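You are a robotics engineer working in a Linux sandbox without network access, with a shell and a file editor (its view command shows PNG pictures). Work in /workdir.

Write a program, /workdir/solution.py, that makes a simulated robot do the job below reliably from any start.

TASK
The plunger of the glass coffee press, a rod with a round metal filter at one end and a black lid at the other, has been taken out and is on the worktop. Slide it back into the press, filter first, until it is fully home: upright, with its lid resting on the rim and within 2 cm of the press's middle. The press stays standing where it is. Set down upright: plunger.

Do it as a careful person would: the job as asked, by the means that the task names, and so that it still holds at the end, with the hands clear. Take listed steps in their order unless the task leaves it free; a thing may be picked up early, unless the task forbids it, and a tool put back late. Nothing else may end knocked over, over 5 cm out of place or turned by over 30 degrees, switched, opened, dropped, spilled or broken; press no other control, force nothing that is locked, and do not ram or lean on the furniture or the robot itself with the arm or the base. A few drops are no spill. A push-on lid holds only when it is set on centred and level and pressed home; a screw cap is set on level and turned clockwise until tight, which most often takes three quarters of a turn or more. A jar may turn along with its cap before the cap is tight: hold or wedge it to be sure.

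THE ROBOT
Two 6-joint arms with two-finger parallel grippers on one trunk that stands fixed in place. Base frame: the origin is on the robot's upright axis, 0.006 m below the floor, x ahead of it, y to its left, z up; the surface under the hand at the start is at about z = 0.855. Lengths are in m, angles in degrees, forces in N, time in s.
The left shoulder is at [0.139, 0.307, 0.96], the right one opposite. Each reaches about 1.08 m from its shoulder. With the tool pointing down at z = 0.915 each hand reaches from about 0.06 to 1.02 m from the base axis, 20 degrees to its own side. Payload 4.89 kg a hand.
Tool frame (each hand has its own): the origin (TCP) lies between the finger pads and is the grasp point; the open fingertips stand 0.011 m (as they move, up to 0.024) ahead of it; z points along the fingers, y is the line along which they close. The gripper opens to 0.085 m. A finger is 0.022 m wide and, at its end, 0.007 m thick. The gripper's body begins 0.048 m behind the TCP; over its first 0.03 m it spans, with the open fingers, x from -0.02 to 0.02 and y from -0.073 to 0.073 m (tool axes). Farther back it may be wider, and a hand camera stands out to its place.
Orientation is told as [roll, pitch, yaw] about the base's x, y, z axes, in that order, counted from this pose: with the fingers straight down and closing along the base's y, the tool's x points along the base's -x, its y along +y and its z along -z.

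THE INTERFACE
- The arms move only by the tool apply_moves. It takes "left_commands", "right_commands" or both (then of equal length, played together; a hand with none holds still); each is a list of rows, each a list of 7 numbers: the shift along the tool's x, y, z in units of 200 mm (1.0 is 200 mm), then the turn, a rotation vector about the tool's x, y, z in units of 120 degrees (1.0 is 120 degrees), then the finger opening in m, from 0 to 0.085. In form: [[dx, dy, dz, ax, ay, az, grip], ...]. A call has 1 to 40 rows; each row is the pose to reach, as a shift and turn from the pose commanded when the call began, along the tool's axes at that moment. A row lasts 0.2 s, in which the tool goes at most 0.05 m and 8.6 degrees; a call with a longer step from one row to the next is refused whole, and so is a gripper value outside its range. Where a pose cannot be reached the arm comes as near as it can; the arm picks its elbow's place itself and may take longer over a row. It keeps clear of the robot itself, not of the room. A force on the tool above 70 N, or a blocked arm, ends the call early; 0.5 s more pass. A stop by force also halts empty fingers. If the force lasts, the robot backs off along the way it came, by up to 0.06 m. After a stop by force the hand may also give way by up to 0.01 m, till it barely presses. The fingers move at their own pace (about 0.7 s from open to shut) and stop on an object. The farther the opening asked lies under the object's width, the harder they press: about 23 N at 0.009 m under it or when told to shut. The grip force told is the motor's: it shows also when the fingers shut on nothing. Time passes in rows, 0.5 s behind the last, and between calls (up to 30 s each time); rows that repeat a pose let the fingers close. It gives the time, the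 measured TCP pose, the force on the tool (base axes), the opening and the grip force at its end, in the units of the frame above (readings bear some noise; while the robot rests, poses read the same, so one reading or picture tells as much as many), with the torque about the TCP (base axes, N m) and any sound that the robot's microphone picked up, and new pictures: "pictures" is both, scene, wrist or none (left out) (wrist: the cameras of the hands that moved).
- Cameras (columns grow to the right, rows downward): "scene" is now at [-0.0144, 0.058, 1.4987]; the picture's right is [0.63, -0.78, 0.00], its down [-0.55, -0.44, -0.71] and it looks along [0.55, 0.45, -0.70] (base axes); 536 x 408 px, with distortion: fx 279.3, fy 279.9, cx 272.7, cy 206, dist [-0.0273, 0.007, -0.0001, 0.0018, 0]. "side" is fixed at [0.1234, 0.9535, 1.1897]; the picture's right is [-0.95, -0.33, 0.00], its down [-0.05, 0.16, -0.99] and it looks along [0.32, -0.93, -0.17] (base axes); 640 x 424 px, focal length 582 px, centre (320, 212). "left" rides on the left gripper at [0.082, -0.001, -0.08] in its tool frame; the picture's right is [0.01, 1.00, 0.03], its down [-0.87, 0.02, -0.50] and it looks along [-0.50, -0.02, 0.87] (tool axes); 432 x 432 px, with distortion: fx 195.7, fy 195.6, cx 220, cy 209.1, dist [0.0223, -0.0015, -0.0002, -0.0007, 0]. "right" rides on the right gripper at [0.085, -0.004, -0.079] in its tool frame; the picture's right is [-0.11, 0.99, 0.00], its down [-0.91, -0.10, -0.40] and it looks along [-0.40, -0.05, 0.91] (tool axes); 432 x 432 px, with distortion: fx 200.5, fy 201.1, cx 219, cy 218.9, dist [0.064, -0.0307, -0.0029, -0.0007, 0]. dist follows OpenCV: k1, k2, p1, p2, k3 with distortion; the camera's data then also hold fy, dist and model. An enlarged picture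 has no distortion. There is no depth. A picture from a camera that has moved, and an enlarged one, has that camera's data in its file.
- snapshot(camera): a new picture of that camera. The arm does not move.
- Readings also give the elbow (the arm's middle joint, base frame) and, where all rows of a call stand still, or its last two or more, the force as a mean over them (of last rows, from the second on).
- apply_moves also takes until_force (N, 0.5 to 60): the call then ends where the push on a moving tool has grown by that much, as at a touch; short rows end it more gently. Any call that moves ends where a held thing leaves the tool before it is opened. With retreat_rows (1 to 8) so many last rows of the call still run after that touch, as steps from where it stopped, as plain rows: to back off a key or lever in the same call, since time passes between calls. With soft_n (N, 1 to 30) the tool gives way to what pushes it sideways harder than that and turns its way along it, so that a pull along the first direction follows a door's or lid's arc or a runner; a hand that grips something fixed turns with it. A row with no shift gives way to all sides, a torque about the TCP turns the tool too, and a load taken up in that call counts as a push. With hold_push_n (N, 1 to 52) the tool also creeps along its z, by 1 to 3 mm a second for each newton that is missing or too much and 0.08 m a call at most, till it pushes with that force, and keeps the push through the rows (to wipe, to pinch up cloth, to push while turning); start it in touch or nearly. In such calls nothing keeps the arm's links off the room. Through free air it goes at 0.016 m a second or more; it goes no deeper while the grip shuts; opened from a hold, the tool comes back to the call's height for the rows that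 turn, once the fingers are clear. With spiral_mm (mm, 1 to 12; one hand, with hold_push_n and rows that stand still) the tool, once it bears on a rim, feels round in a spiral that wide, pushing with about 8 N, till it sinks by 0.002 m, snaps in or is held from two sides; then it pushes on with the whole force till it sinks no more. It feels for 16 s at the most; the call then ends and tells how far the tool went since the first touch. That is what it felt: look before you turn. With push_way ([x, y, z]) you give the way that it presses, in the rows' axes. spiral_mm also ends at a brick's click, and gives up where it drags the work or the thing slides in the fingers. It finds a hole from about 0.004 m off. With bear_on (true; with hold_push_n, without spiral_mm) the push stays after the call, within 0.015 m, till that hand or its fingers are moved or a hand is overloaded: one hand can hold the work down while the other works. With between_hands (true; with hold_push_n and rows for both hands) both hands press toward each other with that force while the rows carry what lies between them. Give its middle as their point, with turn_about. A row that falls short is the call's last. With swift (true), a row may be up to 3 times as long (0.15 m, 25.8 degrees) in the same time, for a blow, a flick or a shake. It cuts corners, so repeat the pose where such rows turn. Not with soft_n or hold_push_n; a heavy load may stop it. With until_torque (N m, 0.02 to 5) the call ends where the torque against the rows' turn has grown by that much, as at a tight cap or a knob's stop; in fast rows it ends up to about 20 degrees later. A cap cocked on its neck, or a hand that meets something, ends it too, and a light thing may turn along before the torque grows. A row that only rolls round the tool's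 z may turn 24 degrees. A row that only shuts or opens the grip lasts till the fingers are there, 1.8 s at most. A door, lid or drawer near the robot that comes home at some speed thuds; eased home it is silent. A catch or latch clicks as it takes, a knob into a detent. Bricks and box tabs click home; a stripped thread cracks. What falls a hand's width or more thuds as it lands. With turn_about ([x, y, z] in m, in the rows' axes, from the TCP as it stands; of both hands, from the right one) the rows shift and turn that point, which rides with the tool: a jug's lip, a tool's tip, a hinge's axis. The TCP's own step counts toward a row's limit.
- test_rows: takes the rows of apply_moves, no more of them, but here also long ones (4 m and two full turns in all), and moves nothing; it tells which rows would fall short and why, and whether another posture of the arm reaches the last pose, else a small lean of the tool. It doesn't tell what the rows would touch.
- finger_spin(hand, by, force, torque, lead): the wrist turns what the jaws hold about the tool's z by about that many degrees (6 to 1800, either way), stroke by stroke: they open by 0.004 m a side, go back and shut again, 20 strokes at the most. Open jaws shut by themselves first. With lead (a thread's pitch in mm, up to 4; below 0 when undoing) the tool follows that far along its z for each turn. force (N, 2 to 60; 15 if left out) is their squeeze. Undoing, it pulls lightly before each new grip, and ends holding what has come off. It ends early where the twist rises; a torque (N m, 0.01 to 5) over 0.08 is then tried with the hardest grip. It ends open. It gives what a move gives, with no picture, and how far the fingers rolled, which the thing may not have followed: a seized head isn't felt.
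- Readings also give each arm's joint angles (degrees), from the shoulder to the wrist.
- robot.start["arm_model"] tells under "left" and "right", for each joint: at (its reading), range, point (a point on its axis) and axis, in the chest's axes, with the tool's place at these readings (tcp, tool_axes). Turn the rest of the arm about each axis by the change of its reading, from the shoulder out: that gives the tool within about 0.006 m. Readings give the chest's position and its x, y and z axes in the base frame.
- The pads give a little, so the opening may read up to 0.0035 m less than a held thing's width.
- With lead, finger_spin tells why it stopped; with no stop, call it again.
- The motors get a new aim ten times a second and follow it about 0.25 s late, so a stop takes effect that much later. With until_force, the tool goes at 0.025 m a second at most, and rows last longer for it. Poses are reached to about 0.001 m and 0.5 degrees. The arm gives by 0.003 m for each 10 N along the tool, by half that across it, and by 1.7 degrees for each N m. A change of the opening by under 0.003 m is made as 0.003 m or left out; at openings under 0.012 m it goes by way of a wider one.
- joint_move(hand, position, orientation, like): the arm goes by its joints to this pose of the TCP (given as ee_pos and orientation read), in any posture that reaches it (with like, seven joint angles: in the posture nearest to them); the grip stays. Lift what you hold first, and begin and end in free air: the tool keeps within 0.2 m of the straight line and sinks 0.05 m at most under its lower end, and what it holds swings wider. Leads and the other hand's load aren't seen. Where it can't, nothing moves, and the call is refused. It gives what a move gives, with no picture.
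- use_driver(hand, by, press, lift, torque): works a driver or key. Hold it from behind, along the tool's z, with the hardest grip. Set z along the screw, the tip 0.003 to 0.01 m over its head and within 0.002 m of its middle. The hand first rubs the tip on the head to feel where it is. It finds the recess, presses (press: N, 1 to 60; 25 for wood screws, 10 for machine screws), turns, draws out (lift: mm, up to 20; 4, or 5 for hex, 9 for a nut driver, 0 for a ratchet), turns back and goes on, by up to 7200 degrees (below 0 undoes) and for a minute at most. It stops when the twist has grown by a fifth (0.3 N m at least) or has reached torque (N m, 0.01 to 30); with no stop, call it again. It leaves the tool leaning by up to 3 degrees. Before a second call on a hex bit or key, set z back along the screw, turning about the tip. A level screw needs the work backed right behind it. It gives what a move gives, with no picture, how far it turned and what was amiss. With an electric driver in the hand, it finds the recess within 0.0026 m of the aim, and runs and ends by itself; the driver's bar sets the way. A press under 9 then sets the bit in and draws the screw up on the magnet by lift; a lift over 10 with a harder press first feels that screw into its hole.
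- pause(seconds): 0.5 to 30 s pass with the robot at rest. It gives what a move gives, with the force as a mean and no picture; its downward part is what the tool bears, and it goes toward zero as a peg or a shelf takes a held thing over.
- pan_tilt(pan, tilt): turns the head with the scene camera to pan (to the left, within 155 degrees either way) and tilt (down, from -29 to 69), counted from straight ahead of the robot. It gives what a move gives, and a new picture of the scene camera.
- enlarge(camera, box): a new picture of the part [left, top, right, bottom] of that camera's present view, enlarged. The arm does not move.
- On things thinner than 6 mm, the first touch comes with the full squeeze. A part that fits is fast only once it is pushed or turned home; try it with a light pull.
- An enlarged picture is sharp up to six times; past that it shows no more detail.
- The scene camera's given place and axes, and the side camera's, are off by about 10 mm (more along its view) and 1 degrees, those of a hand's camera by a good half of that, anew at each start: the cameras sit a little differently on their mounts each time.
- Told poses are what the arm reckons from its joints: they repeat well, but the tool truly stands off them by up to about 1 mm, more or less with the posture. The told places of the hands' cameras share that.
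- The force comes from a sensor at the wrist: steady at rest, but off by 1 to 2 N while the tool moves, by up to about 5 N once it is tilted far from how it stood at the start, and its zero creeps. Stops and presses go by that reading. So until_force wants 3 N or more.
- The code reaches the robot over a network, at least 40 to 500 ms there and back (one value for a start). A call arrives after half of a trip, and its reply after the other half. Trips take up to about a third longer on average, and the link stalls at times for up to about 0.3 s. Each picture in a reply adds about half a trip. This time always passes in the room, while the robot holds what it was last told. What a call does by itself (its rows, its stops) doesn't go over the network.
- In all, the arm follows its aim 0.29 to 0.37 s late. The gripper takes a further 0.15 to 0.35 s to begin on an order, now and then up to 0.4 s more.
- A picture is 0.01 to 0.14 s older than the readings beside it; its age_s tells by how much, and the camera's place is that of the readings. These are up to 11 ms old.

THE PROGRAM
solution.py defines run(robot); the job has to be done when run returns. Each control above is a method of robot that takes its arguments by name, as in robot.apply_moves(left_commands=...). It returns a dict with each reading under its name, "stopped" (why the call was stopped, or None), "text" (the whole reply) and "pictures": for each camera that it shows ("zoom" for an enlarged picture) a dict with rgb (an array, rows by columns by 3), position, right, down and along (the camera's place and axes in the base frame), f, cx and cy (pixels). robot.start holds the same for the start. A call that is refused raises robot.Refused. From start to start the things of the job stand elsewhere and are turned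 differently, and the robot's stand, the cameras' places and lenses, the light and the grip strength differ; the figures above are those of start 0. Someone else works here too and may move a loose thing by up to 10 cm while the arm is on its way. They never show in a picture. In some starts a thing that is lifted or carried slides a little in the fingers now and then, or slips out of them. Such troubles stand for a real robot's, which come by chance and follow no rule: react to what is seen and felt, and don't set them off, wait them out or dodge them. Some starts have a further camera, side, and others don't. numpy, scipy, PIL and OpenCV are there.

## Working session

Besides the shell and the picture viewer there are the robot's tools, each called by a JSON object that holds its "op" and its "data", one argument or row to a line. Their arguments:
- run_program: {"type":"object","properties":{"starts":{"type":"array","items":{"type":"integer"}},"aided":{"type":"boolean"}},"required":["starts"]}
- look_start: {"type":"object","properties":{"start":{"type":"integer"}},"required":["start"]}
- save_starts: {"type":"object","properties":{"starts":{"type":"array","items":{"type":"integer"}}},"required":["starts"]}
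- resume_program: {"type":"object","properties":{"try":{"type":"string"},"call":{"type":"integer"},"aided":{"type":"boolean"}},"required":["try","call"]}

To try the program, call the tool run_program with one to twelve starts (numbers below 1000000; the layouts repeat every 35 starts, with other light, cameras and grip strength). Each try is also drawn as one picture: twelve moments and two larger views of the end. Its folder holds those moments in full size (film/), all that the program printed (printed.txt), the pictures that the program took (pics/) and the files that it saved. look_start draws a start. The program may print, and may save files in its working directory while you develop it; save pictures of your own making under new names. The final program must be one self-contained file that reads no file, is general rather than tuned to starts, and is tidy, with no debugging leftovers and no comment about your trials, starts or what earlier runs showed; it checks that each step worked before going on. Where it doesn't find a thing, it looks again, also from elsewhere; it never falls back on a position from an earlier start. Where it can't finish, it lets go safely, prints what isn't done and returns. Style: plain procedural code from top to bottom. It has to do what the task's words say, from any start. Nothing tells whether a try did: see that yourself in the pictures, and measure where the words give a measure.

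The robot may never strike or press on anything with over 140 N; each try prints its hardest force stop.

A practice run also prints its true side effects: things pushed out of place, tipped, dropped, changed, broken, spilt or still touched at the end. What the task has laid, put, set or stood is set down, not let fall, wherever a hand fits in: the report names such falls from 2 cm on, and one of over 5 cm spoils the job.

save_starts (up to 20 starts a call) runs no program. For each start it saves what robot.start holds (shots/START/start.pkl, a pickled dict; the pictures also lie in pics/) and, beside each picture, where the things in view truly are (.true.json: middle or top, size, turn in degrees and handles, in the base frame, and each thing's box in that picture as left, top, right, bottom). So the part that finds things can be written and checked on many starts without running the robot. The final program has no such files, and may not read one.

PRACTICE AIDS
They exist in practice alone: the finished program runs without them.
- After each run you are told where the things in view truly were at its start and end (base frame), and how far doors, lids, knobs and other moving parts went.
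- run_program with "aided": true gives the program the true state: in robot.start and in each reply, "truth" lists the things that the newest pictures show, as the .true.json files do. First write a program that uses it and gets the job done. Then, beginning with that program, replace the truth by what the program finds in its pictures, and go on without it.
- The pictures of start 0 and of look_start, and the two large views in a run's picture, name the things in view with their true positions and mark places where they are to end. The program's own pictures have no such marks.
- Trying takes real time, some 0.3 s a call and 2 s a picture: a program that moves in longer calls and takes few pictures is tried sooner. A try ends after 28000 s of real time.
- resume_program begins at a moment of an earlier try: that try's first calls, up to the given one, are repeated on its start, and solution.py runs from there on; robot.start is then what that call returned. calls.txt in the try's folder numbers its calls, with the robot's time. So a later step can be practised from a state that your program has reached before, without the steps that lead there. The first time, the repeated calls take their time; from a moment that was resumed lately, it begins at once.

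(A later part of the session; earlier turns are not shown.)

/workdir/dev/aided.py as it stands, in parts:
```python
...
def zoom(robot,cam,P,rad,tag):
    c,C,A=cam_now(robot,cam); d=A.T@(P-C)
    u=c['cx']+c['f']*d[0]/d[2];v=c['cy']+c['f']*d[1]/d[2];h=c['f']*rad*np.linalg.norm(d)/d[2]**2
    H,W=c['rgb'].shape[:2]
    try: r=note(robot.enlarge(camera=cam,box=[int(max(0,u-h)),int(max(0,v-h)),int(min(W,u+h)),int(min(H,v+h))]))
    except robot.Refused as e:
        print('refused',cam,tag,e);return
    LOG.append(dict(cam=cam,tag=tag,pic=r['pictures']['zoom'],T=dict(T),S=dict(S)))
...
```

{"op": "run_program", "data": {
  "starts": [5000,5001,5002,5003,5004,5005,5006,5007,5008,5009,5010,5011]
}}

```text
start 5000: the program ran to its end; ended at 73 s after 76 calls; force stops 0; side effects: none; picture: runs/023_start5000/film.png
truly, at the start (base frame, m): plunger middle [0.56, -0.028, 0.972], turned -108.0 degrees; coffee press middle [0.43, -0.249, 0.958], turned -97.0 degrees; mug middle [0.712, -0.243, 0.919], turned 84.0 degrees; flask cap middle [0.714, 0.079, 1.018], turned -154.0 degrees; vacuum flask middle [0.714, 0.079, 0.935], turned -154.0 degrees
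truly, at the end (base frame, m): plunger middle [0.433, -0.225, 0.993], turned -103.0 degrees; coffee press middle [0.43, -0.249, 0.958], turned -97.0 degrees
truly, parts that move: top brewing unit drawer slides from 0 (shut) to 452 (open) mm: 0 at the start, 0 to 0 on the way, 0 at the end
Done: the plunger is home, with its lid on the rim of the press.

start 5001: the program ran to its end; ended at 101 s after 76 calls; force stops 0; side effects: none; picture: runs/023_start5001/film.png
truly, at the start (base frame, m): plunger middle [0.524, 0.381, 0.975], turned -173.0 degrees; coffee press middle [0.476, 0.055, 0.961], turned -54.0 degrees; tap spout middle [0.67, 0.746, 1.14], turned to 0.0 degrees (shut 0.0, open 60.0); flask cap middle [0.742, 0.401, 1.011], turned 86.0 degrees; full carrier bag middle [0.749, -0.093, 1.029], turned 102.0 degrees; mug middle [0.669, 0.113, 0.924], turned 95.0 degrees; travel mug middle [0.742, 0.401, 0.944], turned 86.0 degrees; tap lever middle [0.75, 0.695, 0.947], turned to 0.0 degrees (shut 0.0, open 40.0); top brewing unit drawer middle [0.514, 0.027, 0.759], slid to 0.0 (shut 0.0, open 0.458)
truly, at the end (base frame, m): plunger middle [0.46, 0.077, 0.996], turned -175.0 degrees; flask cap middle [0.742, 0.401, 1.011], turned 86.0 degrees
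truly, parts that move: tap spout turns from 0 (shut) to 60 (open) degrees: 0 at the start, 0 to 0 on the way, 0 at the end; tap lever turns from 0 (shut) to 40 (open) degrees: 0 at the start, 0 to 0 on the way, 0 at the end; top brewing unit drawer slides from 0 (shut) to 458 (open) mm: 0 at the start, 0 to 0 on the way, 0 at the end
Done: the plunger is home, with its lid on the rim of the press.

start 5002: the program ran to its end; ended at 84 s after 70 calls; force stops 0; side effects: none; picture: runs/023_start5002/film.png
truly, at the start (base frame, m): plunger middle [0.541, 0.207, 0.957], turned -43.0 degrees; flask cap middle [0.698, 0.213, 0.989], turned 97.0 degrees; tap spout middle [0.691, 0.55, 1.118], turned to 0.0 degrees (shut 0.0, open 60.0); vacuum flask middle [0.698, 0.213, 0.924], turned 97.0 degrees; coffee press middle [0.31, -0.028, 0.943], turned -90.0 degrees; tap lever middle [0.761, 0.489, 0.929], turned to 0.0 degrees (shut 0.0, open 40.0); mug middle [0.682, 0.094, 0.904], turned 87.0 degrees; top brewing unit drawer middle [0.44, -0.123, 0.745], slid to 0.0 (shut 0.0, open 0.447)
truly, at the end (base frame, m): plunger middle [0.31, -0.003, 0.977], turned -43.0 degrees
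truly, parts that move: tap spout turns from 0 (shut) to 60 (open) degrees: 0 at the start, 0 to 0 on the way, 0 at the end; tap lever turns from 0 (shut) to 40 (open) degrees: 0 at the start, 0 to 0 on the way, 0 at the end; top brewing unit drawer slides from 0 (shut) to 447 (open) mm: 0 at the start, 0 to 0 on the way, 0 at the end
Done: the plunger is home, with its lid on the rim of the press.

start 5003: the program ran to its end; ended at 106 s after 82 calls; force stops 0; side effects: none; picture: runs/023_start5003/film.png
truly, at the start (base frame, m): plunger middle [0.302, 0.116, 0.936], turned -98.0 degrees; press top [0.438, -0.091, 0.852], turned -64.0 degrees; coffee press middle [0.449, -0.114, 0.922], turned -64.0 degrees; mug middle [0.558, 0.048, 0.887], turned 93.0 degrees; tap spout middle [0.615, 0.663, 1.095], turned to 0.0 degrees (shut 0.0, open 60.0); tap lever middle [0.691, 0.611, 0.908], turned to -0.0 degrees (shut 0.0, open 40.0); top brewing unit drawer middle [0.439, -0.028, 0.726], slid to 0.0 (shut 0.0, open 0.444)
truly, at the end (base frame, m): plunger middle [0.439, -0.091, 0.956], turned -98.0 degrees
truly, parts that move: tap spout turns from 0 (shut) to 60 (open) degrees: 0 at the start, 0 to 0 on the way, 0 at the end; tap lever turns from 0 (shut) to 40 (open) degrees: -0 at the start, -0 to -0 on the way, -0 at the end; top brewing unit drawer slides from 0 (shut) to 444 (open) mm: 0 at the start, 0 to 0 on the way, 0 at the end
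Done: the plunger is home, with its lid on the rim of the press.

start 5004: the program ran to its end; ended at 72 s after 74 calls; force stops 0; side effects: none; picture: runs/023_start5004/film.png
truly, at the start (base frame, m): plunger middle [0.383, -0.006, 0.971], turned 160.0 degrees; canister lid middle [0.731, -0.34, 1.015], turned 34.0 degrees; coffee press middle [0.546, -0.1, 0.957], turned 114.0 degrees; cocoa canister middle [0.731, -0.34, 0.945], turned 34.0 degrees; mug middle [0.742, 0.008, 0.919], turned 90.0 degrees; bag of sugar middle [0.777, -0.162, 0.94], turned -68.0 degrees; top brewing unit drawer middle [0.508, -0.12, 0.755], slid to 0.0 (shut 0.0, open 0.459)
truly, at the end (base frame, m): plunger middle [0.556, -0.124, 0.993], turned 160.0 degrees; canister lid middle [0.731, -0.34, 1.015], turned 34.0 degrees
truly, parts that move: top brewing unit drawer slides from 0 (shut) to 459 (open) mm: 0 at the start, 0 to 0 on the way, 0 at the end
Done: the plunger is home, with its lid on the rim of the press.

start 5005: the program ran to its end; ended at 83 s after 77 calls; force stops 0; side effects: none; picture: runs/023_start5005/film.png
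truly, at the start (base frame, m): plunger middle [0.564, 0.35, 0.949], turned -106.0 degrees; press top [0.38, 0.18, 0.866], turned -162.0 degrees; flask cap middle [0.649, 0.16, 0.984], turned 177.0 degrees; coffee press middle [0.357, 0.172, 0.936], turned -162.0 degrees; tap spout middle [0.692, 0.705, 1.109], turned to 0.0 degrees (shut 0.0, open 60.0); travel mug middle [0.649, 0.16, 0.919], turned 177.0 degrees; flask cap middle [0.765, 0.408, 0.982], turned -14.0 degrees; top brewing unit drawer middle [0.515, 0.016, 0.74], slid to 0.0 (shut 0.0, open 0.443); tap lever middle [0.767, 0.653, 0.922], turned to -0.0 degrees (shut 0.0, open 40.0); mug middle [0.73, 0.279, 0.896], turned 93.0 degrees
truly, at the end (base frame, m): plunger middle [0.38, 0.181, 0.97], turned -106.0 degrees; press top [0.38, 0.18, 0.866], turned -162.0 degrees; tap spout middle [0.692, 0.705, 1.109], turned to 0.0 degrees (shut 0.0, open 60.0); flask cap middle [0.765, 0.408, 0.982], turned -14.0 degrees
truly, parts that move: tap spout turns from 0 (shut) to 60 (open) degrees: 0 at the start, 0 to 0 on the way, 0 at the end; top brewing unit drawer slides from 0 (shut) to 443 (open) mm: 0 at the start, 0 to 0 on the way, 0 at the end; tap lever turns from 0 (shut) to 40 (open) degrees: -0 at the start, -0 to -0 on the way, -0 at the end
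Done: the plunger is home, with its lid on the rim of the press.

start 5006: the program ran to its end; ended at 96 s after 72 calls; force stops 0; side effects: none; picture: runs/023_start5006/film.png
truly, at the start (base frame, m): plunger middle [0.838, 0.08, 0.966], turned 42.0 degrees
truly, at the end (base frame, m): plunger middle [0.919, -0.073, 0.987], turned 40.0 degrees
truly, parts that move: top brewing unit drawer slides from 0 (shut) to 451 (open) mm: 0 at the start, 0 to 0 on the way, 0 at the end
Done: the plunger is home, with its lid on the rim of the press.

start 5007: the program ran to its end; ended at 80 s after 69 calls; force stops 0; side effects: none; picture: runs/023_start5007/film.png
truly, at the start (base frame, m): plunger middle [0.517, -0.004, 0.981], turned 16.0 degrees; flask cap middle [0.652, 0.067, 1.11], turned -102.0 degrees; vacuum flask middle [0.652, 0.067, 0.993], turned -102.0 degrees; coffee press middle [0.353, -0.151, 0.967], turned 47.0 degrees; mug middle [0.707, -0.045, 0.932], turned 90.0 degrees; top brewing unit drawer middle [0.439, -0.118, 0.765], slid to 0.0 (shut 0.0, open 0.457)
truly, at the end (base frame, m): plunger middle [0.335, -0.17, 1.002], turned 16.0 degrees; flask cap middle [0.652, 0.067, 1.11], turned -102.0 degrees
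truly, parts that move: top brewing unit drawer slides from 0 (shut) to 457 (open) mm: 0 at the start, 0 to 0 on the way, 0 at the end
Done: the plunger is home, with its lid on the rim of the press.

start 5008: the program ran to its end; ended at 92 s after 69 calls; force stops 0; side effects: none; picture: runs/023_start5008/film.png
truly, at the start (base frame, m): plunger middle [0.472, 0.114, 0.975], turned 24.0 degrees; press top [0.592, -0.059, 0.89], turned -156.0 degrees; canister lid middle [0.673, 0.275, 1.019], turned -170.0 degrees; coffee press middle [0.568, -0.069, 0.961], turned -156.0 degrees; cocoa canister middle [0.673, 0.275, 0.949], turned -170.0 degrees; flask cap middle [0.787, 0.135, 1.103], turned 126.0 degrees; mug middle [0.748, -0.009, 0.923], turned 92.0 degrees; vacuum flask middle [0.787, 0.135, 0.987], turned 126.0 degrees; tap spout middle [0.71, 0.693, 1.138], turned to 0.0 degrees (shut 0.0, open 60.0); top brewing unit drawer middle [0.515, -0.009, 0.761], slid to 0.0 (shut 0.0, open 0.453)
truly, at the end (base frame, m): plunger middle [0.591, -0.058, 0.996], turned 24.0 degrees; press top [0.592, -0.059, 0.89], turned -156.0 degrees; canister lid middle [0.673, 0.275, 1.019], turned -170.0 degrees; flask cap middle [0.787, 0.135, 1.103], turned 126.0 degrees
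truly, parts that move: tap spout turns from 0 (shut) to 60 (open) degrees: 0 at the start, 0 to 0 on the way, 0 at the end; top brewing unit drawer slides from 0 (shut) to 453 (open) mm: 0 at the start, 0 to 0 on the way, 0 at the end
Done: the plunger is home, with its lid on the rim of the press.

start 5009: the program ran to its end; ended at 102 s after 74 calls; force stops 0; side effects: none; picture: runs/023_start5009/film.png
truly, at the start (base frame, m): plunger middle [0.314, 0.122, 0.944], turned -94.0 degrees; canister lid middle [0.661, -0.203, 0.987], turned 137.0 degrees; cocoa canister middle [0.661, -0.203, 0.919], turned 137.0 degrees; coffee press middle [0.396, -0.076, 0.931], turned -12.0 degrees; mug middle [0.722, 0.033, 0.895], turned 93.0 degrees; tap spout middle [0.636, 0.643, 1.105], turned to 0.0 degrees (shut 0.0, open 60.0); top brewing unit drawer middle [0.46, -0.05, 0.734], slid to 0.0 (shut 0.0, open 0.445); tap lever middle [0.712, 0.591, 0.917], turned to -0.0 degrees (shut 0.0, open 40.0)
truly, at the end (base frame, m): plunger middle [0.372, -0.07, 0.965], turned -95.0 degrees
truly, parts that move: tap spout turns from 0 (shut) to 60 (open) degrees: 0 at the start, 0 to 0 on the way, 0 at the end; top brewing unit drawer slides from 0 (shut) to 445 (open) mm: 0 at the start, 0 to 0 on the way, 0 at the end; tap lever turns from 0 (shut) to 40 (open) degrees: -0 at the start, -0 to -0 on the way, -0 at the end
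Done: the plunger is home, with its lid on the rim of the press.

start 5010: the program ran to its end; ended at 112 s after 99 calls; force stops 0; side effects: none; picture: runs/023_start5010/film.png
truly, at the start (base frame, m): plunger middle [0.56, 0.141, 0.941], turned 0.0 degrees; bag of sugar middle [0.656, -0.357, 0.911], turned 174.0 degrees; coffee press middle [0.559, -0.138, 0.927], turned 84.0 degrees; tap spout middle [0.75, 0.507, 1.099], turned to 0.0 degrees (shut 0.0, open 60.0); mug middle [0.707, -0.01, 0.895], turned 83.0 degrees; tap lever middle [0.815, 0.444, 0.914], turned to -0.0 degrees (shut 0.0, open 40.0)
truly, at the end (base frame, m): plunger middle [0.556, -0.163, 0.961], turned -5.0 degrees; bag of sugar middle [0.656, -0.357, 0.911], turned 174.0 degrees
truly, parts that move: tap spout turns from 0 (shut) to 60 (open) degrees: 0 at the start, 0 to 0 on the way, 0 at the end; tap lever turns from 0 (shut) to 40 (open) degrees: -0 at the start, -0 to -0 on the way, -0 at the end; top brewing unit drawer slides from 0 (shut) to 439 (open) mm: 0 at the start, 0 to 0 on the way, 0 at the end
Setback: the plunger slipped out of the fingers.
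Done: the plunger is home, with its lid on the rim of the press.

start 5011: the program ran to its end; ended at 73 s after 74 calls; force stops 0; side effects: none; picture: runs/023_start5011/film.png
truly, at the start (base frame, m): plunger middle [0.323, 0.067, 0.941], turned -116.0 degrees; mug middle [0.616, 0.013, 0.889], turned 91.0 degrees; coffee press middle [0.497, -0.173, 0.927], turned -70.0 degrees
truly, at the end (base frame, m): plunger middle [0.488, -0.149, 0.962], turned -116.0 degrees
truly, parts that move: top brewing unit drawer slides from 0 (shut) to 447 (open) mm: 0 at the start, 0 to 0 on the way, 0 at the end
Done: the plunger is home, with its lid on the rim of the press.
```

```bash
cd /workdir && cat > dev/ends.py <<'E'
import sys,glob
from PIL import Image,ImageDraw
ds=[d for b in sys.argv[1:] for d in sorted(glob.glob(f'/workdir/runs/{b}_*')) if glob.glob(d+'/pics/*zoom.png')]
W=Image.new('RGB',(6*230,230*((len(ds)+5)//6)))
for i,d in enumerate(ds):
    im=Image.open(sorted(glob.glob(d+'/pics/*zoom.png'))[-3]).convert('RGB');w,h=im.size;m=min(w,h)
    im=im.crop(((w-m)//2,(h-m)//2,(w+m)//2,(h+m)//2)).resize((230,230)).point(lambda v:255*(v/255)**0.65);ImageDraw.Draw(im).text((4,4),d.split('start')[-1],fill='yellow');W.paste(im,(230*(i%6),230*(i//6)))
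W.save('/workdir/pics/a.png')
E
python dev/ends.py 023
```

```text
(no output)
```

View /workdir/pics/a.png

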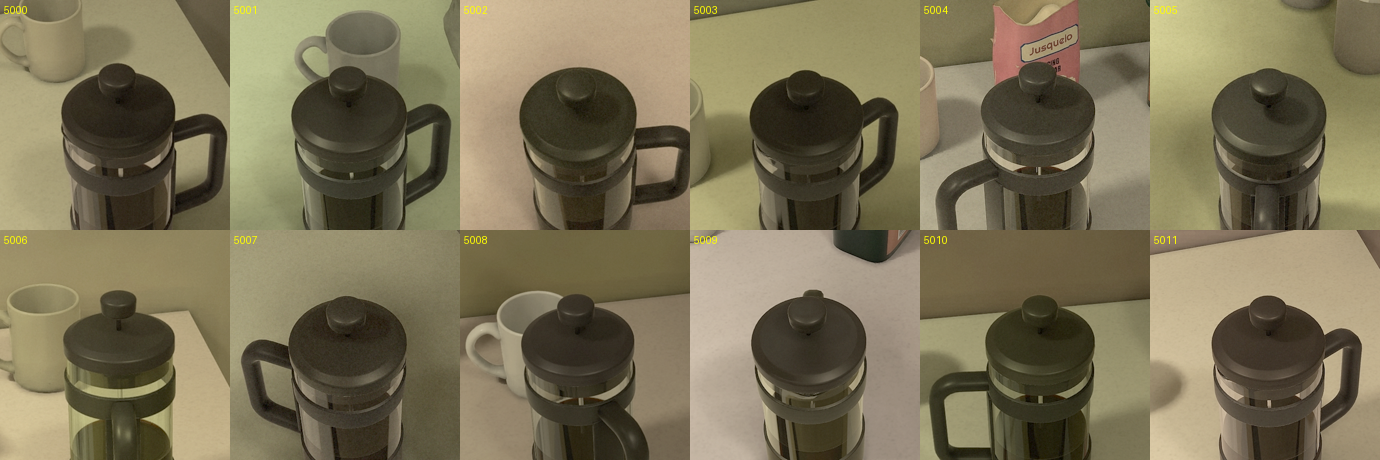

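{"op": "run_program", "data": {
  "starts": [5012,5013,5014,5015,5016,5017,5018,5019,5020,5021,5022,5023]
}}

```text
start 5012: the program ran to its end; ended at 101 s after 76 calls; force stops 0; side effects: none; picture: runs/024_start5012/film.png
truly, at the start (base frame, m): plunger middle [0.292, -0.097, 0.96], turned -117.0 degrees; flask cap middle [0.67, -0.163, 0.994], turned -109.0 degrees; coffee press middle [0.53, -0.294, 0.946], turned -17.0 degrees; vacuum flask middle [0.67, -0.163, 0.927], turned -109.0 degrees; mug middle [0.708, -0.266, 0.911], turned 86.0 degrees; top brewing unit drawer middle [0.483, -0.137, 0.745], slid to 0.0 (shut 0.0, open 0.456)
truly, at the end (base frame, m): plunger middle [0.505, -0.287, 0.982], turned -119.0 degrees; coffee press middle [0.53, -0.294, 0.946], turned -17.0 degrees; flask cap middle [0.67, -0.163, 0.994], turned -109.0 degrees
truly, parts that move: top brewing unit drawer slides from 0 (shut) to 456 (open) mm: 0 at the start, 0 to 0 on the way, 0 at the end
Done: the plunger is home, with its lid on the rim of the press.

start 5013: the program ran to its end; ended at 87 s after 69 calls; force stops 0; side effects: none; picture: runs/024_start5013/film.png
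truly, at the start (base frame, m): plunger middle [0.438, 0.254, 0.972], turned 111.0 degrees; press top [0.395, 0.094, 0.886], turned 24.0 degrees; tap spout middle [0.663, 0.692, 1.135], turned to 0.0 degrees (shut 0.0, open 60.0); coffee press middle [0.418, 0.104, 0.958], turned 24.0 degrees; flask cap middle [0.67, 0.022, 1.006], turned 25.0 degrees; flask cap middle [0.535, 0.366, 1.005], turned -179.0 degrees; vacuum flask middle [0.67, 0.022, 0.934], turned 25.0 degrees; vacuum flask middle [0.535, 0.366, 0.938], turned -179.0 degrees; canister lid middle [0.706, 0.263, 1.015], turned 44.0 degrees; tap lever middle [0.739, 0.637, 0.943], turned to -0.0 degrees (shut 0.0, open 40.0); mug middle [0.776, 0.068, 0.923], turned 92.0 degrees; cocoa canister middle [0.706, 0.263, 0.946], turned 44.0 degrees; top brewing unit drawer middle [0.467, -0.011, 0.757], slid to 0.0 (shut 0.0, open 0.455)
truly, at the end (base frame, m): plunger middle [0.395, 0.094, 0.993], turned 111.0 degrees; flask cap middle [0.535, 0.366, 1.005], turned -179.0 degrees; canister lid middle [0.706, 0.263, 1.015], turned 44.0 degrees; vacuum flask middle [0.535, 0.366, 0.938], turned -179.0 degrees; tap spout middle [0.663, 0.692, 1.135], turned to 0.0 degrees (shut 0.0, open 60.0)
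truly, parts that move: tap spout turns from 0 (shut) to 60 (open) degrees: 0 at the start, 0 to 0 on the way, 0 at the end; tap lever turns from 0 (shut) to 40 (open) degrees: -0 at the start, -0 to -0 on the way, -0 at the end; top brewing unit drawer slides from 0 (shut) to 455 (open) mm: 0 at the start, 0 to 0 on the way, 0 at the end
Done: the plunger is home, with its lid on the rim of the press.

start 5014: the program ran to its end; ended at 107 s after 69 calls; force stops 0; side effects: none; picture: runs/024_start5014/film.png
truly, at the start (base frame, m): plunger middle [0.572, 0.146, 0.934], turned 26.0 degrees; press top [0.47, -0.119, 0.851], turned 122.0 degrees; canister lid middle [0.693, -0.258, 0.976], turned 96.0 degrees; coffee press middle [0.457, -0.098, 0.92], turned 122.0 degrees; flask cap middle [0.741, 0.304, 0.979], turned 119.0 degrees; cocoa canister middle [0.693, -0.258, 0.909], turned 96.0 degrees; flask cap middle [0.759, 0.18, 0.966], turned -68.0 degrees; mug middle [0.626, 0.005, 0.886], turned 87.0 degrees; vacuum flask middle [0.741, 0.304, 0.898], turned 119.0 degrees; vacuum flask middle [0.759, 0.18, 0.902], turned -68.0 degrees; tap spout middle [0.74, 0.603, 1.091], turned to 0.0 degrees (shut 0.0, open 60.0); top brewing unit drawer middle [0.499, -0.057, 0.727], slid to 0.0 (shut 0.0, open 0.437)
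truly, at the end (base frame, m): plunger middle [0.469, -0.119, 0.954], turned 26.0 degrees; press top [0.47, -0.119, 0.851], turned 122.0 degrees; canister lid middle [0.693, -0.258, 0.976], turned 96.0 degrees
truly, parts that move: tap spout turns from 0 (shut) to 60 (open) degrees: 0 at the start, 0 to 0 on the way, 0 at the end; top brewing unit drawer slides from 0 (shut) to 437 (open) mm: 0 at the start, 0 to 0 on the way, 0 at the end
Done: the plunger is home, with its lid on the rim of the press.

start 5015: the program ran to its end; ended at 87 s after 70 calls; force stops 0; side effects: none; picture: runs/024_start5015/film.png
truly, at the start (base frame, m): plunger middle [0.795, 0.05, 0.951], turned -38.0 degrees; flask cap middle [0.795, 0.204, 0.986], turned -86.0 degrees; travel mug middle [0.795, 0.204, 0.921], turned -86.0 degrees; coffee press middle [0.651, -0.075, 0.937], turned -84.0 degrees; flask cap middle [0.925, 0.121, 0.985], turned 104.0 degrees; canister lid middle [0.928, -0.209, 0.994], turned -53.0 degrees
truly, at the end (base frame, m): plunger middle [0.648, -0.05, 0.972], turned -38.0 degrees; flask cap middle [0.795, 0.204, 0.986], turned -86.0 degrees
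truly, parts that move: top brewing unit drawer slides from 0 (shut) to 450 (open) mm: 0 at the start, 0 to 0 on the way, 0 at the end; second brewing unit drawer slides from 0 (shut) to 450 (open) mm: 0 at the start, 0 to 0 on the way, 0 at the end
Done: the plunger is home, with its lid on the rim of the press.

start 5016: the program ran to its end; ended at 97 s after 76 calls; force stops 0; side effects: none; picture: runs/024_start5016/film.png
truly, at the start (base frame, m): plunger middle [0.361, 0.14, 0.934], turned 133.0 degrees; press top [0.425, -0.108, 0.851], turned -23.0 degrees; coffee press middle [0.448, -0.118, 0.92], turned -23.0 degrees; bag of sugar middle [0.712, -0.206, 0.903], turned 8.0 degrees; mug middle [0.721, 0.084, 0.886], turned 92.0 degrees; tap spout middle [0.687, 0.64, 1.092], turned to 0.0 degrees (shut 0.0, open 60.0)
truly, at the end (base frame, m): plunger middle [0.425, -0.108, 0.954], turned 133.0 degrees; press top [0.425, -0.108, 0.851], turned -23.0 degrees
truly, parts that move: tap spout turns from 0 (shut) to 60 (open) degrees: 0 at the start, 0 to 0 on the way, 0 at the end; top brewing unit drawer slides from 0 (shut) to 440 (open) mm: 0 at the start, 0 to 0 on the way, 0 at the end
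Done: the plunger is home, with its lid on the rim of the press.

start 5017: the program ran to its end; ended at 79 s after 84 calls; force stops 0; side effects: none; picture: runs/024_start5017/film.png
truly, at the start (base frame, m): plunger middle [0.564, 0.235, 0.938], turned -109.0 degrees; coffee press middle [0.32, 0.168, 0.924], turned -44.0 degrees
truly, at the end (base frame, m): plunger middle [0.303, 0.186, 0.959], turned -109.0 degrees; tap spout middle [0.653, 0.662, 1.098], turned to 0.0 degrees (shut 0.0, open 60.0); flask cap middle [0.732, 0.348, 0.984], turned 40.0 degrees
truly, parts that move: tap spout turns from 0 (shut) to 60 (open) degrees: 0 at the start, 0 to 0 on the way, 0 at the end; top brewing unit drawer slides from 0 (shut) to 443 (open) mm: 0 at the start, 0 to 0 on the way, 0 at the end; tap lever turns from 0 (shut) to 40 (open) degrees: -0 at the start, -0 to -0 on the way, -0 at the end
Setback: the plunger cannot be made out in the hand.
Done: the plunger is home, with its lid on the rim of the press.

start 5018: the program ran to its end; ended at 109 s after 75 calls; force stops 0; side effects: none; picture: runs/024_start5018/film.png
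truly, at the start (base frame, m): plunger middle [0.558, 0.163, 0.94], turned 125.0 degrees; bag of sugar middle [0.658, 0.353, 0.91], turned 139.0 degrees; flask cap middle [0.701, 0.107, 0.972], turned 10.0 degrees; mug middle [0.684, -0.035, 0.892], turned 96.0 degrees; coffee press middle [0.318, -0.049, 0.926], turned 52.0 degrees; vacuum flask middle [0.701, 0.107, 0.907], turned 10.0 degrees; tap spout middle [0.593, 0.691, 1.099], turned to 0.0 degrees (shut 0.0, open 60.0); top brewing unit drawer middle [0.453, -0.006, 0.731], slid to 0.0 (shut 0.0, open 0.443)
truly, at the end (base frame, m): plunger middle [0.303, -0.069, 0.96], turned 125.0 degrees
truly, parts that move: tap spout turns from 0 (shut) to 60 (open) degrees: 0 at the start, 0 to 0 on the way, 0 at the end; top brewing unit drawer slides from 0 (shut) to 443 (open) mm: 0 at the start, 0 to 0 on the way, 0 at the end
Done: the plunger is home, with its lid on the rim of the press.

start 5019: the program ran to its end; ended at 87 s after 69 calls; force stops 0; side effects: none; picture: runs/024_start5019/film.png
truly, at the start (base frame, m): plunger middle [0.529, 0.162, 0.971], turned 150.0 degrees; flask cap middle [0.646, 0.285, 1.1], turned 122.0 degrees; canister lid middle [0.684, -0.15, 1.015], turned 164.0 degrees; coffee press middle [0.432, -0.079, 0.957], turned 54.0 degrees; cocoa canister middle [0.684, -0.15, 0.945], turned 164.0 degrees; vacuum flask middle [0.646, 0.285, 0.983], turned 122.0 degrees; mug middle [0.68, 0.047, 0.919], turned 89.0 degrees; tap spout middle [0.673, 0.589, 1.136], turned to 0.0 degrees (shut 0.0, open 60.0); top brewing unit drawer middle [0.442, -0.11, 0.754], slid to 0.0 (shut 0.0, open 0.459)
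truly, at the end (base frame, m): plunger middle [0.417, -0.1, 0.992], turned 150.0 degrees; flask cap middle [0.646, 0.285, 1.1], turned 122.0 degrees; canister lid middle [0.684, -0.15, 1.015], turned 164.0 degrees
truly, parts that move: tap spout turns from 0 (shut) to 60 (open) degrees: 0 at the start, 0 to 0 on the way, 0 at the end; top brewing unit drawer slides from 0 (shut) to 459 (open) mm: 0 at the start, 0 to 0 on the way, 0 at the end; tap lever turns from 0 (shut) to 40 (open) degrees: 0 at the start, 0 to 0 on the way, 0 at the end
Done: the plunger is home, with its lid on the rim of the press.

start 5020: the program ran to its end; ended at 111 s after 68 calls; force stops 0; side effects: none; picture: runs/024_start5020/film.png
truly, at the start (base frame, m): plunger middle [0.592, 0.044, 0.95], turned -80.0 degrees; press top [0.399, -0.102, 0.867], turned -68.0 degrees; canister lid middle [0.644, -0.236, 0.993], turned -134.0 degrees; flask cap middle [0.628, 0.209, 0.982], turned -12.0 degrees; cocoa canister middle [0.644, -0.236, 0.925], turned -134.0 degrees; vacuum flask middle [0.628, 0.209, 0.918], turned -12.0 degrees; flask cap middle [0.754, 0.107, 0.996], turned 87.0 degrees; mug middle [0.678, -0.088, 0.899], turned 85.0 degrees; coffee press middle [0.408, -0.125, 0.937], turned -68.0 degrees; vacuum flask middle [0.754, 0.107, 0.914], turned 87.0 degrees; tap spout middle [0.759, 0.517, 1.109], turned to 0.0 degrees (shut 0.0, open 60.0)
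truly, at the end (base frame, m): plunger middle [0.399, -0.103, 0.971], turned -80.0 degrees; press top [0.399, -0.102, 0.867], turned -68.0 degrees; canister lid middle [0.644, -0.236, 0.993], turned -134.0 degrees; flask cap middle [0.628, 0.209, 0.982], turned -12.0 degrees
truly, parts that move: tap spout turns from 0 (shut) to 60 (open) degrees: 0 at the start, 0 to 0 on the way, 0 at the end; top brewing unit drawer slides from 0 (shut) to 442 (open) mm: 0 at the start, 0 to 0 on the way, 0 at the end
Done: the plunger is home, with its lid on the rim of the press.

start 5021: the program ran to its end; ended at 97 s after 75 calls; force stops 0; side effects: none; picture: runs/024_start5021/film.png
truly, at the start (base frame, m): plunger middle [0.28, 0.041, 0.962], turned -171.0 degrees; flask cap middle [0.568, -0.343, 0.994], turned 98.0 degrees; vacuum flask middle [0.568, -0.343, 0.929], turned 98.0 degrees; coffee press middle [0.452, -0.102, 0.948], turned -42.0 degrees; mug middle [0.675, -0.151, 0.909], turned 84.0 degrees; bag of sugar middle [0.706, 0.002, 0.931], turned 117.0 degrees; tap spout middle [0.733, 0.536, 1.123], turned to 0.0 degrees (shut 0.0, open 60.0)
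truly, at the end (base frame, m): plunger middle [0.433, -0.084, 0.983], turned -173.0 degrees; flask cap middle [0.568, -0.343, 0.994], turned 98.0 degrees; vacuum flask middle [0.568, -0.343, 0.929], turned 98.0 degrees
truly, parts that move: tap spout turns from 0 (shut) to 60 (open) degrees: 0 at the start, 0 to 0 on the way, 0 at the end; top brewing unit drawer slides from 0 (shut) to 449 (open) mm: 0 at the start, 0 to 0 on the way, 0 at the end
Done: the plunger is home, with its lid on the rim of the press.

start 5022: the program ran to its end; ended at 92 s after 91 calls; force stops 0; side effects: none; picture: runs/024_start5022/film.png
truly, at the start (base frame, m): plunger middle [0.412, 0.035, 0.941], turned -120.0 degrees; press top [0.35, -0.144, 0.858], turned 12.0 degrees; bag of sugar middle [0.632, -0.232, 0.911], turned 81.0 degrees; bag of sugar middle [0.67, 0.066, 0.911], turned 96.0 degrees; mug middle [0.634, -0.074, 0.893], turned 86.0 degrees; coffee press middle [0.374, -0.139, 0.927], turned 12.0 degrees; top brewing unit drawer middle [0.435, -0.126, 0.733], slid to 0.0 (shut 0.0, open 0.439)
truly, at the end (base frame, m): plunger middle [0.35, -0.145, 0.961], turned -120.0 degrees
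truly, parts that move: top brewing unit drawer slides from 0 (shut) to 439 (open) mm: 0 at the start, 0 to 0 on the way, 0 at the end; tap spout turns from 0 (shut) to 60 (open) degrees: 0 at the start, 0 to 0 on the way, 0 at the end
Setback: the plunger slipped out of the fingers.
Done: the plunger is home, with its lid on the rim of the press.

start 5023: the program ran to its end; ended at 102 s after 70 calls; force stops 0; side effects: none; picture: runs/024_start5023/film.png
truly, at the start (base frame, m): plunger middle [0.59, 0.136, 0.952], turned 3.0 degrees; flask cap middle [0.726, 0.077, 1.077], turned 44.0 degrees; coffee press middle [0.407, 0.02, 0.938], turned 109.0 degrees; vacuum flask middle [0.726, 0.077, 0.963], turned 44.0 degrees; mug middle [0.722, -0.093, 0.903], turned 87.0 degrees; tap spout middle [0.745, 0.578, 1.112], turned to 0.0 degrees (shut 0.0, open 60.0)
truly, at the end (base frame, m): plunger middle [0.416, -0.004, 0.972], turned 3.0 degrees
truly, parts that move: tap spout turns from 0 (shut) to 60 (open) degrees: 0 at the start, 0 to 0 on the way, 0 at the end; top brewing unit drawer slides from 0 (shut) to 446 (open) mm: 0 at the start, 0 to 0 on the way, 0 at the end
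Done: the plunger is home, with its lid on the rim of the press.
```

```bash
cd /workdir && md5sum solution.py dev/core.py dev/core_v5.py && wc -l solution.py && ls && cat dev/ends.py
```

```text
fd74eca5c62405a0b3f3a7fe21c171d9  solution.py
fd74eca5c62405a0b3f3a7fe21c171d9  dev/core.py
fd74eca5c62405a0b3f3a7fe21c171d9  dev/core_v5.py
980 solution.py
dev
mont.py
pics
runs
shots
solution.py
start0
summ.py
import sys,glob
from PIL import Image,ImageDraw
ds=[d for b in sys.argv[1:] for d in sorted(glob.glob(f'/workdir/runs/{b}_*')) if glob.glob(d+'/pics/*zoom.png')]
W=Image.new('RGB',(6*230,230*((len(ds)+5)//6)))
for i,d in enumerate(ds):
    im=Image.open(sorted(glob.glob(d+'/pics/*zoom.png'))[-3]).convert('RGB');w,h=im.size;m=min(w,h)
    im=im.crop(((w-m)//2,(h-m)//2,(w+m)//2,(h+m)//2)).resize((230,230)).point(lambda v:255*(v/255)**0.65);ImageDraw.Draw(im).text((4,4),d.split('start')[-1],fill='yellow');W.paste(im,(230*(i%6),230*(i//6)))
W.save('/workdir/pics/a.png')
```

{"op": "run_program", "data": {
  "starts": [5024,5025,5026,5027,5028,5029,5030,5031,5032,5033,5034]
}}

```text
start 5024: the simulator could not run this start; take another

start 5025: the program ran to its end; ended at 87 s after 76 calls; force stops 0; side effects: none; picture: runs/025_start5025/film.png
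truly, at the start (base frame, m): plunger middle [0.514, 0.29, 0.955], turned 100.0 degrees; press top [0.431, 0.107, 0.872], turned -113.0 degrees; coffee press middle [0.421, 0.084, 0.942], turned -113.0 degrees; bag of sugar middle [0.671, 0.064, 0.925], turned 126.0 degrees; tap spout middle [0.677, 0.682, 1.116], turned to 0.0 degrees (shut 0.0, open 60.0); flask cap middle [0.742, 0.353, 1.001], turned -127.0 degrees; vacuum flask middle [0.742, 0.353, 0.919], turned -127.0 degrees; mug middle [0.709, 0.235, 0.903], turned 92.0 degrees; top brewing unit drawer middle [0.488, -0.009, 0.745], slid to 0.0 (shut 0.0, open 0.446); tap lever middle [0.752, 0.629, 0.928], turned to 0.0 degrees (shut 0.0, open 40.0)
truly, at the end (base frame, m): plunger middle [0.431, 0.108, 0.976], turned 102.0 degrees; press top [0.431, 0.107, 0.872], turned -113.0 degrees; flask cap middle [0.742, 0.353, 1.001], turned -127.0 degrees; tap spout middle [0.677, 0.682, 1.116], turned to 0.0 degrees (shut 0.0, open 60.0)
truly, parts that move: tap spout turns from 0 (shut) to 60 (open) degrees: 0 at the start, 0 to 0 on the way, 0 at the end; top brewing unit drawer slides from 0 (shut) to 446 (open) mm: 0 at the start, 0 to 0 on the way, 0 at the end; tap lever turns from 0 (shut) to 40 (open) degrees: 0 at the start, 0 to 0 on the way, 0 at the end
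Done: the plunger is home, with its lid on the rim of the press.

start 5026: the program ran to its end; ended at 74 s after 76 calls; force stops 0; side effects: none; picture: runs/025_start5026/film.png
truly, at the start (base frame, m): plunger middle [0.556, 0.157, 0.971], turned 148.0 degrees; press top [0.459, -0.052, 0.885], turned -121.0 degrees; coffee press middle [0.446, -0.074, 0.957], turned -121.0 degrees; mug middle [0.601, -0.059, 0.917], turned 88.0 degrees; flask cap middle [0.704, 0.049, 1.018], turned 45.0 degrees; vacuum flask middle [0.704, 0.049, 0.934], turned 45.0 degrees; tap spout middle [0.758, 0.569, 1.136], turned to 0.0 degrees (shut 0.0, open 60.0); top brewing unit drawer middle [0.516, -0.126, 0.755], slid to 0.0 (shut 0.0, open 0.458)
truly, at the end (base frame, m): plunger middle [0.459, -0.052, 0.992], turned 149.0 degrees; press top [0.459, -0.052, 0.885], turned -121.0 degrees
truly, parts that move: tap spout turns from 0 (shut) to 60 (open) degrees: 0 at the start, 0 to 0 on the way, 0 at the end; top brewing unit drawer slides from 0 (shut) to 458 (open) mm: 0 at the start, 0 to 0 on the way, 0 at the end
Done: the plunger is home, with its lid on the rim of the press.

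start 5027: the program ran to its end; ended at 66 s after 69 calls; force stops 0; side effects: none; picture: runs/025_start5027/film.png
truly, at the start (base frame, m): plunger middle [0.616, 0.238, 0.985], turned 77.0 degrees; flask cap middle [0.638, -0.144, 1.032], turned 140.0 degrees; coffee press middle [0.404, -0.044, 0.971], turned -164.0 degrees; vacuum flask middle [0.638, -0.144, 0.947], turned 140.0 degrees; tap spout middle [0.701, 0.57, 1.15], turned to 0.0 degrees (shut 0.0, open 60.0); mug middle [0.689, 0.062, 0.934], turned 87.0 degrees; top brewing unit drawer middle [0.443, -0.12, 0.768], slid to 0.0 (shut 0.0, open 0.458)
truly, at the end (base frame, m): plunger middle [0.428, -0.038, 1.006], turned 78.0 degrees; flask cap middle [0.638, -0.144, 1.032], turned 140.0 degrees
truly, parts that move: tap spout turns from 0 (shut) to 60 (open) degrees: 0 at the start, 0 to 0 on the way, 0 at the end; top brewing unit drawer slides from 0 (shut) to 458 (open) mm: 0 at the start, 0 to 0 on the way, 0 at the end; tap lever turns from 0 (shut) to 40 (open) degrees: -0 at the start, -0 to -0 on the way, -0 at the end
Done: the plunger is home, with its lid on the rim of the press.

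start 5028: the program ran to its end; ended at 70 s after 75 calls; force stops 0; side effects: none; picture: runs/025_start5028/film.png
truly, at the start (base frame, m): plunger middle [0.342, 0.016, 0.985], turned 87.0 degrees; bag of sugar middle [0.648, -0.3, 0.949], turned 108.0 degrees; coffee press middle [0.429, -0.145, 0.971], turned 114.0 degrees; mug middle [0.728, -0.161, 0.936], turned 89.0 degrees
truly, at the end (base frame, m): plunger middle [0.439, -0.169, 1.007], turned 87.0 degrees
truly, parts that move: top brewing unit drawer slides from 0 (shut) to 463 (open) mm: 0 at the start, 0 to 0 on the way, 0 at the end
Done: the plunger is home, with its lid on the rim of the press.

start 5029: the program ran to its end; ended at 213 s after 146 calls; force stops 0; side effects: none; picture: runs/025_start5029/film.png
truly, at the start (base frame, m): plunger middle [0.537, 0.366, 0.961], turned 81.0 degrees; press top [0.618, 0.052, 0.877], turned 109.0 degrees; coffee press middle [0.61, 0.076, 0.947], turned 109.0 degrees; canister lid middle [0.721, -0.157, 1.004], turned 150.0 degrees; tap spout middle [0.708, 0.671, 1.122], turned to 0.0 degrees (shut 0.0, open 60.0); cocoa canister middle [0.721, -0.157, 0.936], turned 150.0 degrees; mug middle [0.739, 0.165, 0.909], turned 92.0 degrees; top brewing unit drawer middle [0.514, -0.021, 0.75], slid to 0.0 (shut 0.0, open 0.448); tap lever middle [0.783, 0.616, 0.934], turned to 0.0 degrees (shut 0.0, open 40.0)
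truly, at the end (base frame, m): plunger middle [0.726, 0.283, 0.909], turned 85.0 degrees; press top [0.62, 0.044, 0.877], turned 111.0 degrees; canister lid middle [0.721, -0.157, 1.004], turned 150.0 degrees; tap spout middle [0.708, 0.671, 1.122], turned to 0.0 degrees (shut 0.0, open 60.0); cocoa canister middle [0.721, -0.157, 0.936], turned 150.0 degrees
truly, parts that move: tap spout turns from 0 (shut) to 60 (open) degrees: 0 at the start, 0 to 0 on the way, 0 at the end; top brewing unit drawer slides from 0 (shut) to 448 (open) mm: 0 at the start, 0 to 0 on the way, 0 at the end; tap lever turns from 0 (shut) to 40 (open) degrees: 0 at the start, 0 to 0 on the way, 0 at the end
Setback: the plunger slipped out of the fingers.
Setback: neither hand can take the plunger where it has to go.
Setback: neither hand can take the plunger where it has to go.
Setback: neither hand can take the plunger where it has to go.
Setback: neither hand can take the plunger where it has to go.
Setback: neither hand can take the plunger where it has to go.
Setback: neither hand can take the plunger where it has to go.
Setback: neither hand can take the plunger where it has to go.
Not done: the plunger has not been seen fully home in the press.

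start 5030: the program ran to its end; ended at 101 s after 69 calls; force stops 0; side effects: none; picture: runs/025_start5030/film.png
truly, at the start (base frame, m): plunger middle [0.483, 0.171, 0.954], turned -27.0 degrees; press top [0.442, -0.062, 0.869], turned -118.0 degrees; coffee press middle [0.43, -0.084, 0.94], turned -118.0 degrees; mug middle [0.592, 0.009, 0.902], turned 89.0 degrees; tap spout middle [0.735, 0.627, 1.116], turned to 0.0 degrees (shut 0.0, open 60.0); top brewing unit drawer middle [0.507, -0.058, 0.741], slid to 0.0 (shut 0.0, open 0.449)
truly, at the end (base frame, m): plunger middle [0.442, -0.061, 0.975], turned -29.0 degrees
truly, parts that move: tap spout turns from 0 (shut) to 60 (open) degrees: 0 at the start, 0 to 0 on the way, 0 at the end; top brewing unit drawer slides from 0 (shut) to 449 (open) mm: 0 at the start, 0 to 0 on the way, 0 at the end
Done: the plunger is home, with its lid on the rim of the press.

start 5031: the program ran to its end; ended at 74 s after 76 calls; force stops 0; side effects: none; picture: runs/025_start5031/film.png
truly, at the start (base frame, m): plunger middle [0.493, 0.164, 0.973], turned 72.0 degrees; press top [0.479, -0.11, 0.888], turned 69.0 degrees; flask cap middle [0.643, -0.139, 1.02], turned 153.0 degrees; flask cap middle [0.701, 0.166, 1.009], turned -163.0 degrees; coffee press middle [0.488, -0.086, 0.959], turned 69.0 degrees; vacuum flask middle [0.643, -0.139, 0.936], turned 153.0 degrees; travel mug middle [0.701, 0.166, 0.943], turned -163.0 degrees; mug middle [0.618, -0.025, 0.924], turned 83.0 degrees
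truly, at the end (base frame, m): plunger middle [0.478, -0.11, 0.994], turned 69.0 degrees; press top [0.479, -0.11, 0.888], turned 69.0 degrees; flask cap middle [0.643, -0.139, 1.02], turned 153.0 degrees
truly, parts that move: tap spout turns from 0 (shut) to 60 (open) degrees: 0 at the start, 0 to 0 on the way, 0 at the end; top brewing unit drawer slides from 0 (shut) to 454 (open) mm: 0 at the start, 0 to 0 on the way, 0 at the end
Done: the plunger is home, with its lid on the rim of the press.

start 5032: the program ran to its end; ended at 82 s after 70 calls; force stops 0; side effects: none; picture: runs/025_start5032/film.png
truly, at the start (base frame, m): plunger middle [0.522, 0.076, 0.945], turned 172.0 degrees; press top [0.467, -0.148, 0.861], turned 167.0 degrees; flask cap middle [0.631, 0.219, 1.071], turned -43.0 degrees; vacuum flask middle [0.631, 0.219, 0.957], turned -43.0 degrees; coffee press middle [0.443, -0.143, 0.931], turned 167.0 degrees; mug middle [0.672, 0.078, 0.893], turned 94.0 degrees; top brewing unit drawer middle [0.511, -0.004, 0.733], slid to 0.0 (shut 0.0, open 0.448)
truly, at the end (base frame, m): plunger middle [0.469, -0.148, 0.966], turned 172.0 degrees; press top [0.467, -0.148, 0.861], turned 167.0 degrees; flask cap middle [0.631, 0.219, 1.071], turned -43.0 degrees
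truly, parts that move: top brewing unit drawer slides from 0 (shut) to 448 (open) mm: 0 at the start, 0 to 0 on the way, 0 at the end; second brewing unit drawer slides from 0 (shut) to 448 (open) mm: 0 at the start, 0 to 0 on the way, 0 at the end
Done: the plunger is home, with its lid on the rim of the press.

start 5033: the program ran to its end; ended at 90 s after 69 calls; force stops 0; side effects: none; picture: runs/025_start5033/film.png
truly, at the start (base frame, m): plunger middle [0.307, 0.019, 0.968], turned -133.0 degrees; flask cap middle [0.574, -0.314, 1.015], turned -26.0 degrees; vacuum flask middle [0.574, -0.314, 0.931], turned -26.0 degrees; coffee press middle [0.356, -0.197, 0.954], turned -168.0 degrees
truly, at the end (base frame, m): plunger middle [0.381, -0.192, 0.989], turned -133.0 degrees; flask cap middle [0.574, -0.314, 1.015], turned -26.0 degrees; vacuum flask middle [0.574, -0.314, 0.931], turned -26.0 degrees
truly, parts that move: top brewing unit drawer slides from 0 (shut) to 459 (open) mm: 0 at the start, 0 to 0 on the way, 0 at the end
Done: the plunger is home, with its lid on the rim of the press.

start 5034: the program ran to its end; ended at 93 s after 70 calls; force stops 0; side effects: none; picture: runs/025_start5034/film.png
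truly, at the start (base frame, m): plunger middle [0.488, 0.277, 0.992], turned -51.0 degrees; flask cap middle [0.666, 0.357, 1.028], turned -101.0 degrees; travel mug middle [0.666, 0.357, 0.96], turned -101.0 degrees; coffee press middle [0.399, -0.038, 0.977], turned -13.0 degrees; flask cap middle [0.642, -0.086, 1.122], turned 24.0 degrees; tap spout middle [0.684, 0.706, 1.158], turned to 0.0 degrees (shut 0.0, open 60.0); canister lid middle [0.728, 0.178, 1.036], turned -165.0 degrees; vacuum flask middle [0.642, -0.086, 1.004], turned 24.0 degrees; tap lever middle [0.765, 0.655, 0.963], turned to 0.0 degrees (shut 0.0, open 40.0); cocoa canister middle [0.728, 0.178, 0.965], turned -165.0 degrees; mug middle [0.645, 0.062, 0.937], turned 95.0 degrees
truly, at the end (base frame, m): plunger middle [0.374, -0.031, 1.013], turned -51.0 degrees; flask cap middle [0.642, -0.086, 1.122], turned 24.0 degrees
truly, parts that move: tap spout turns from 0 (shut) to 60 (open) degrees: 0 at the start, 0 to 0 on the way, 0 at the end; tap lever turns from 0 (shut) to 40 (open) degrees: 0 at the start, 0 to 0 on the way, 0 at the end; top brewing unit drawer slides from 0 (shut) to 462 (open) mm: 0 at the start, 0 to 0 on the way, 0 at the end
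Done: the plunger is home, with its lid on the rim of the press.
```

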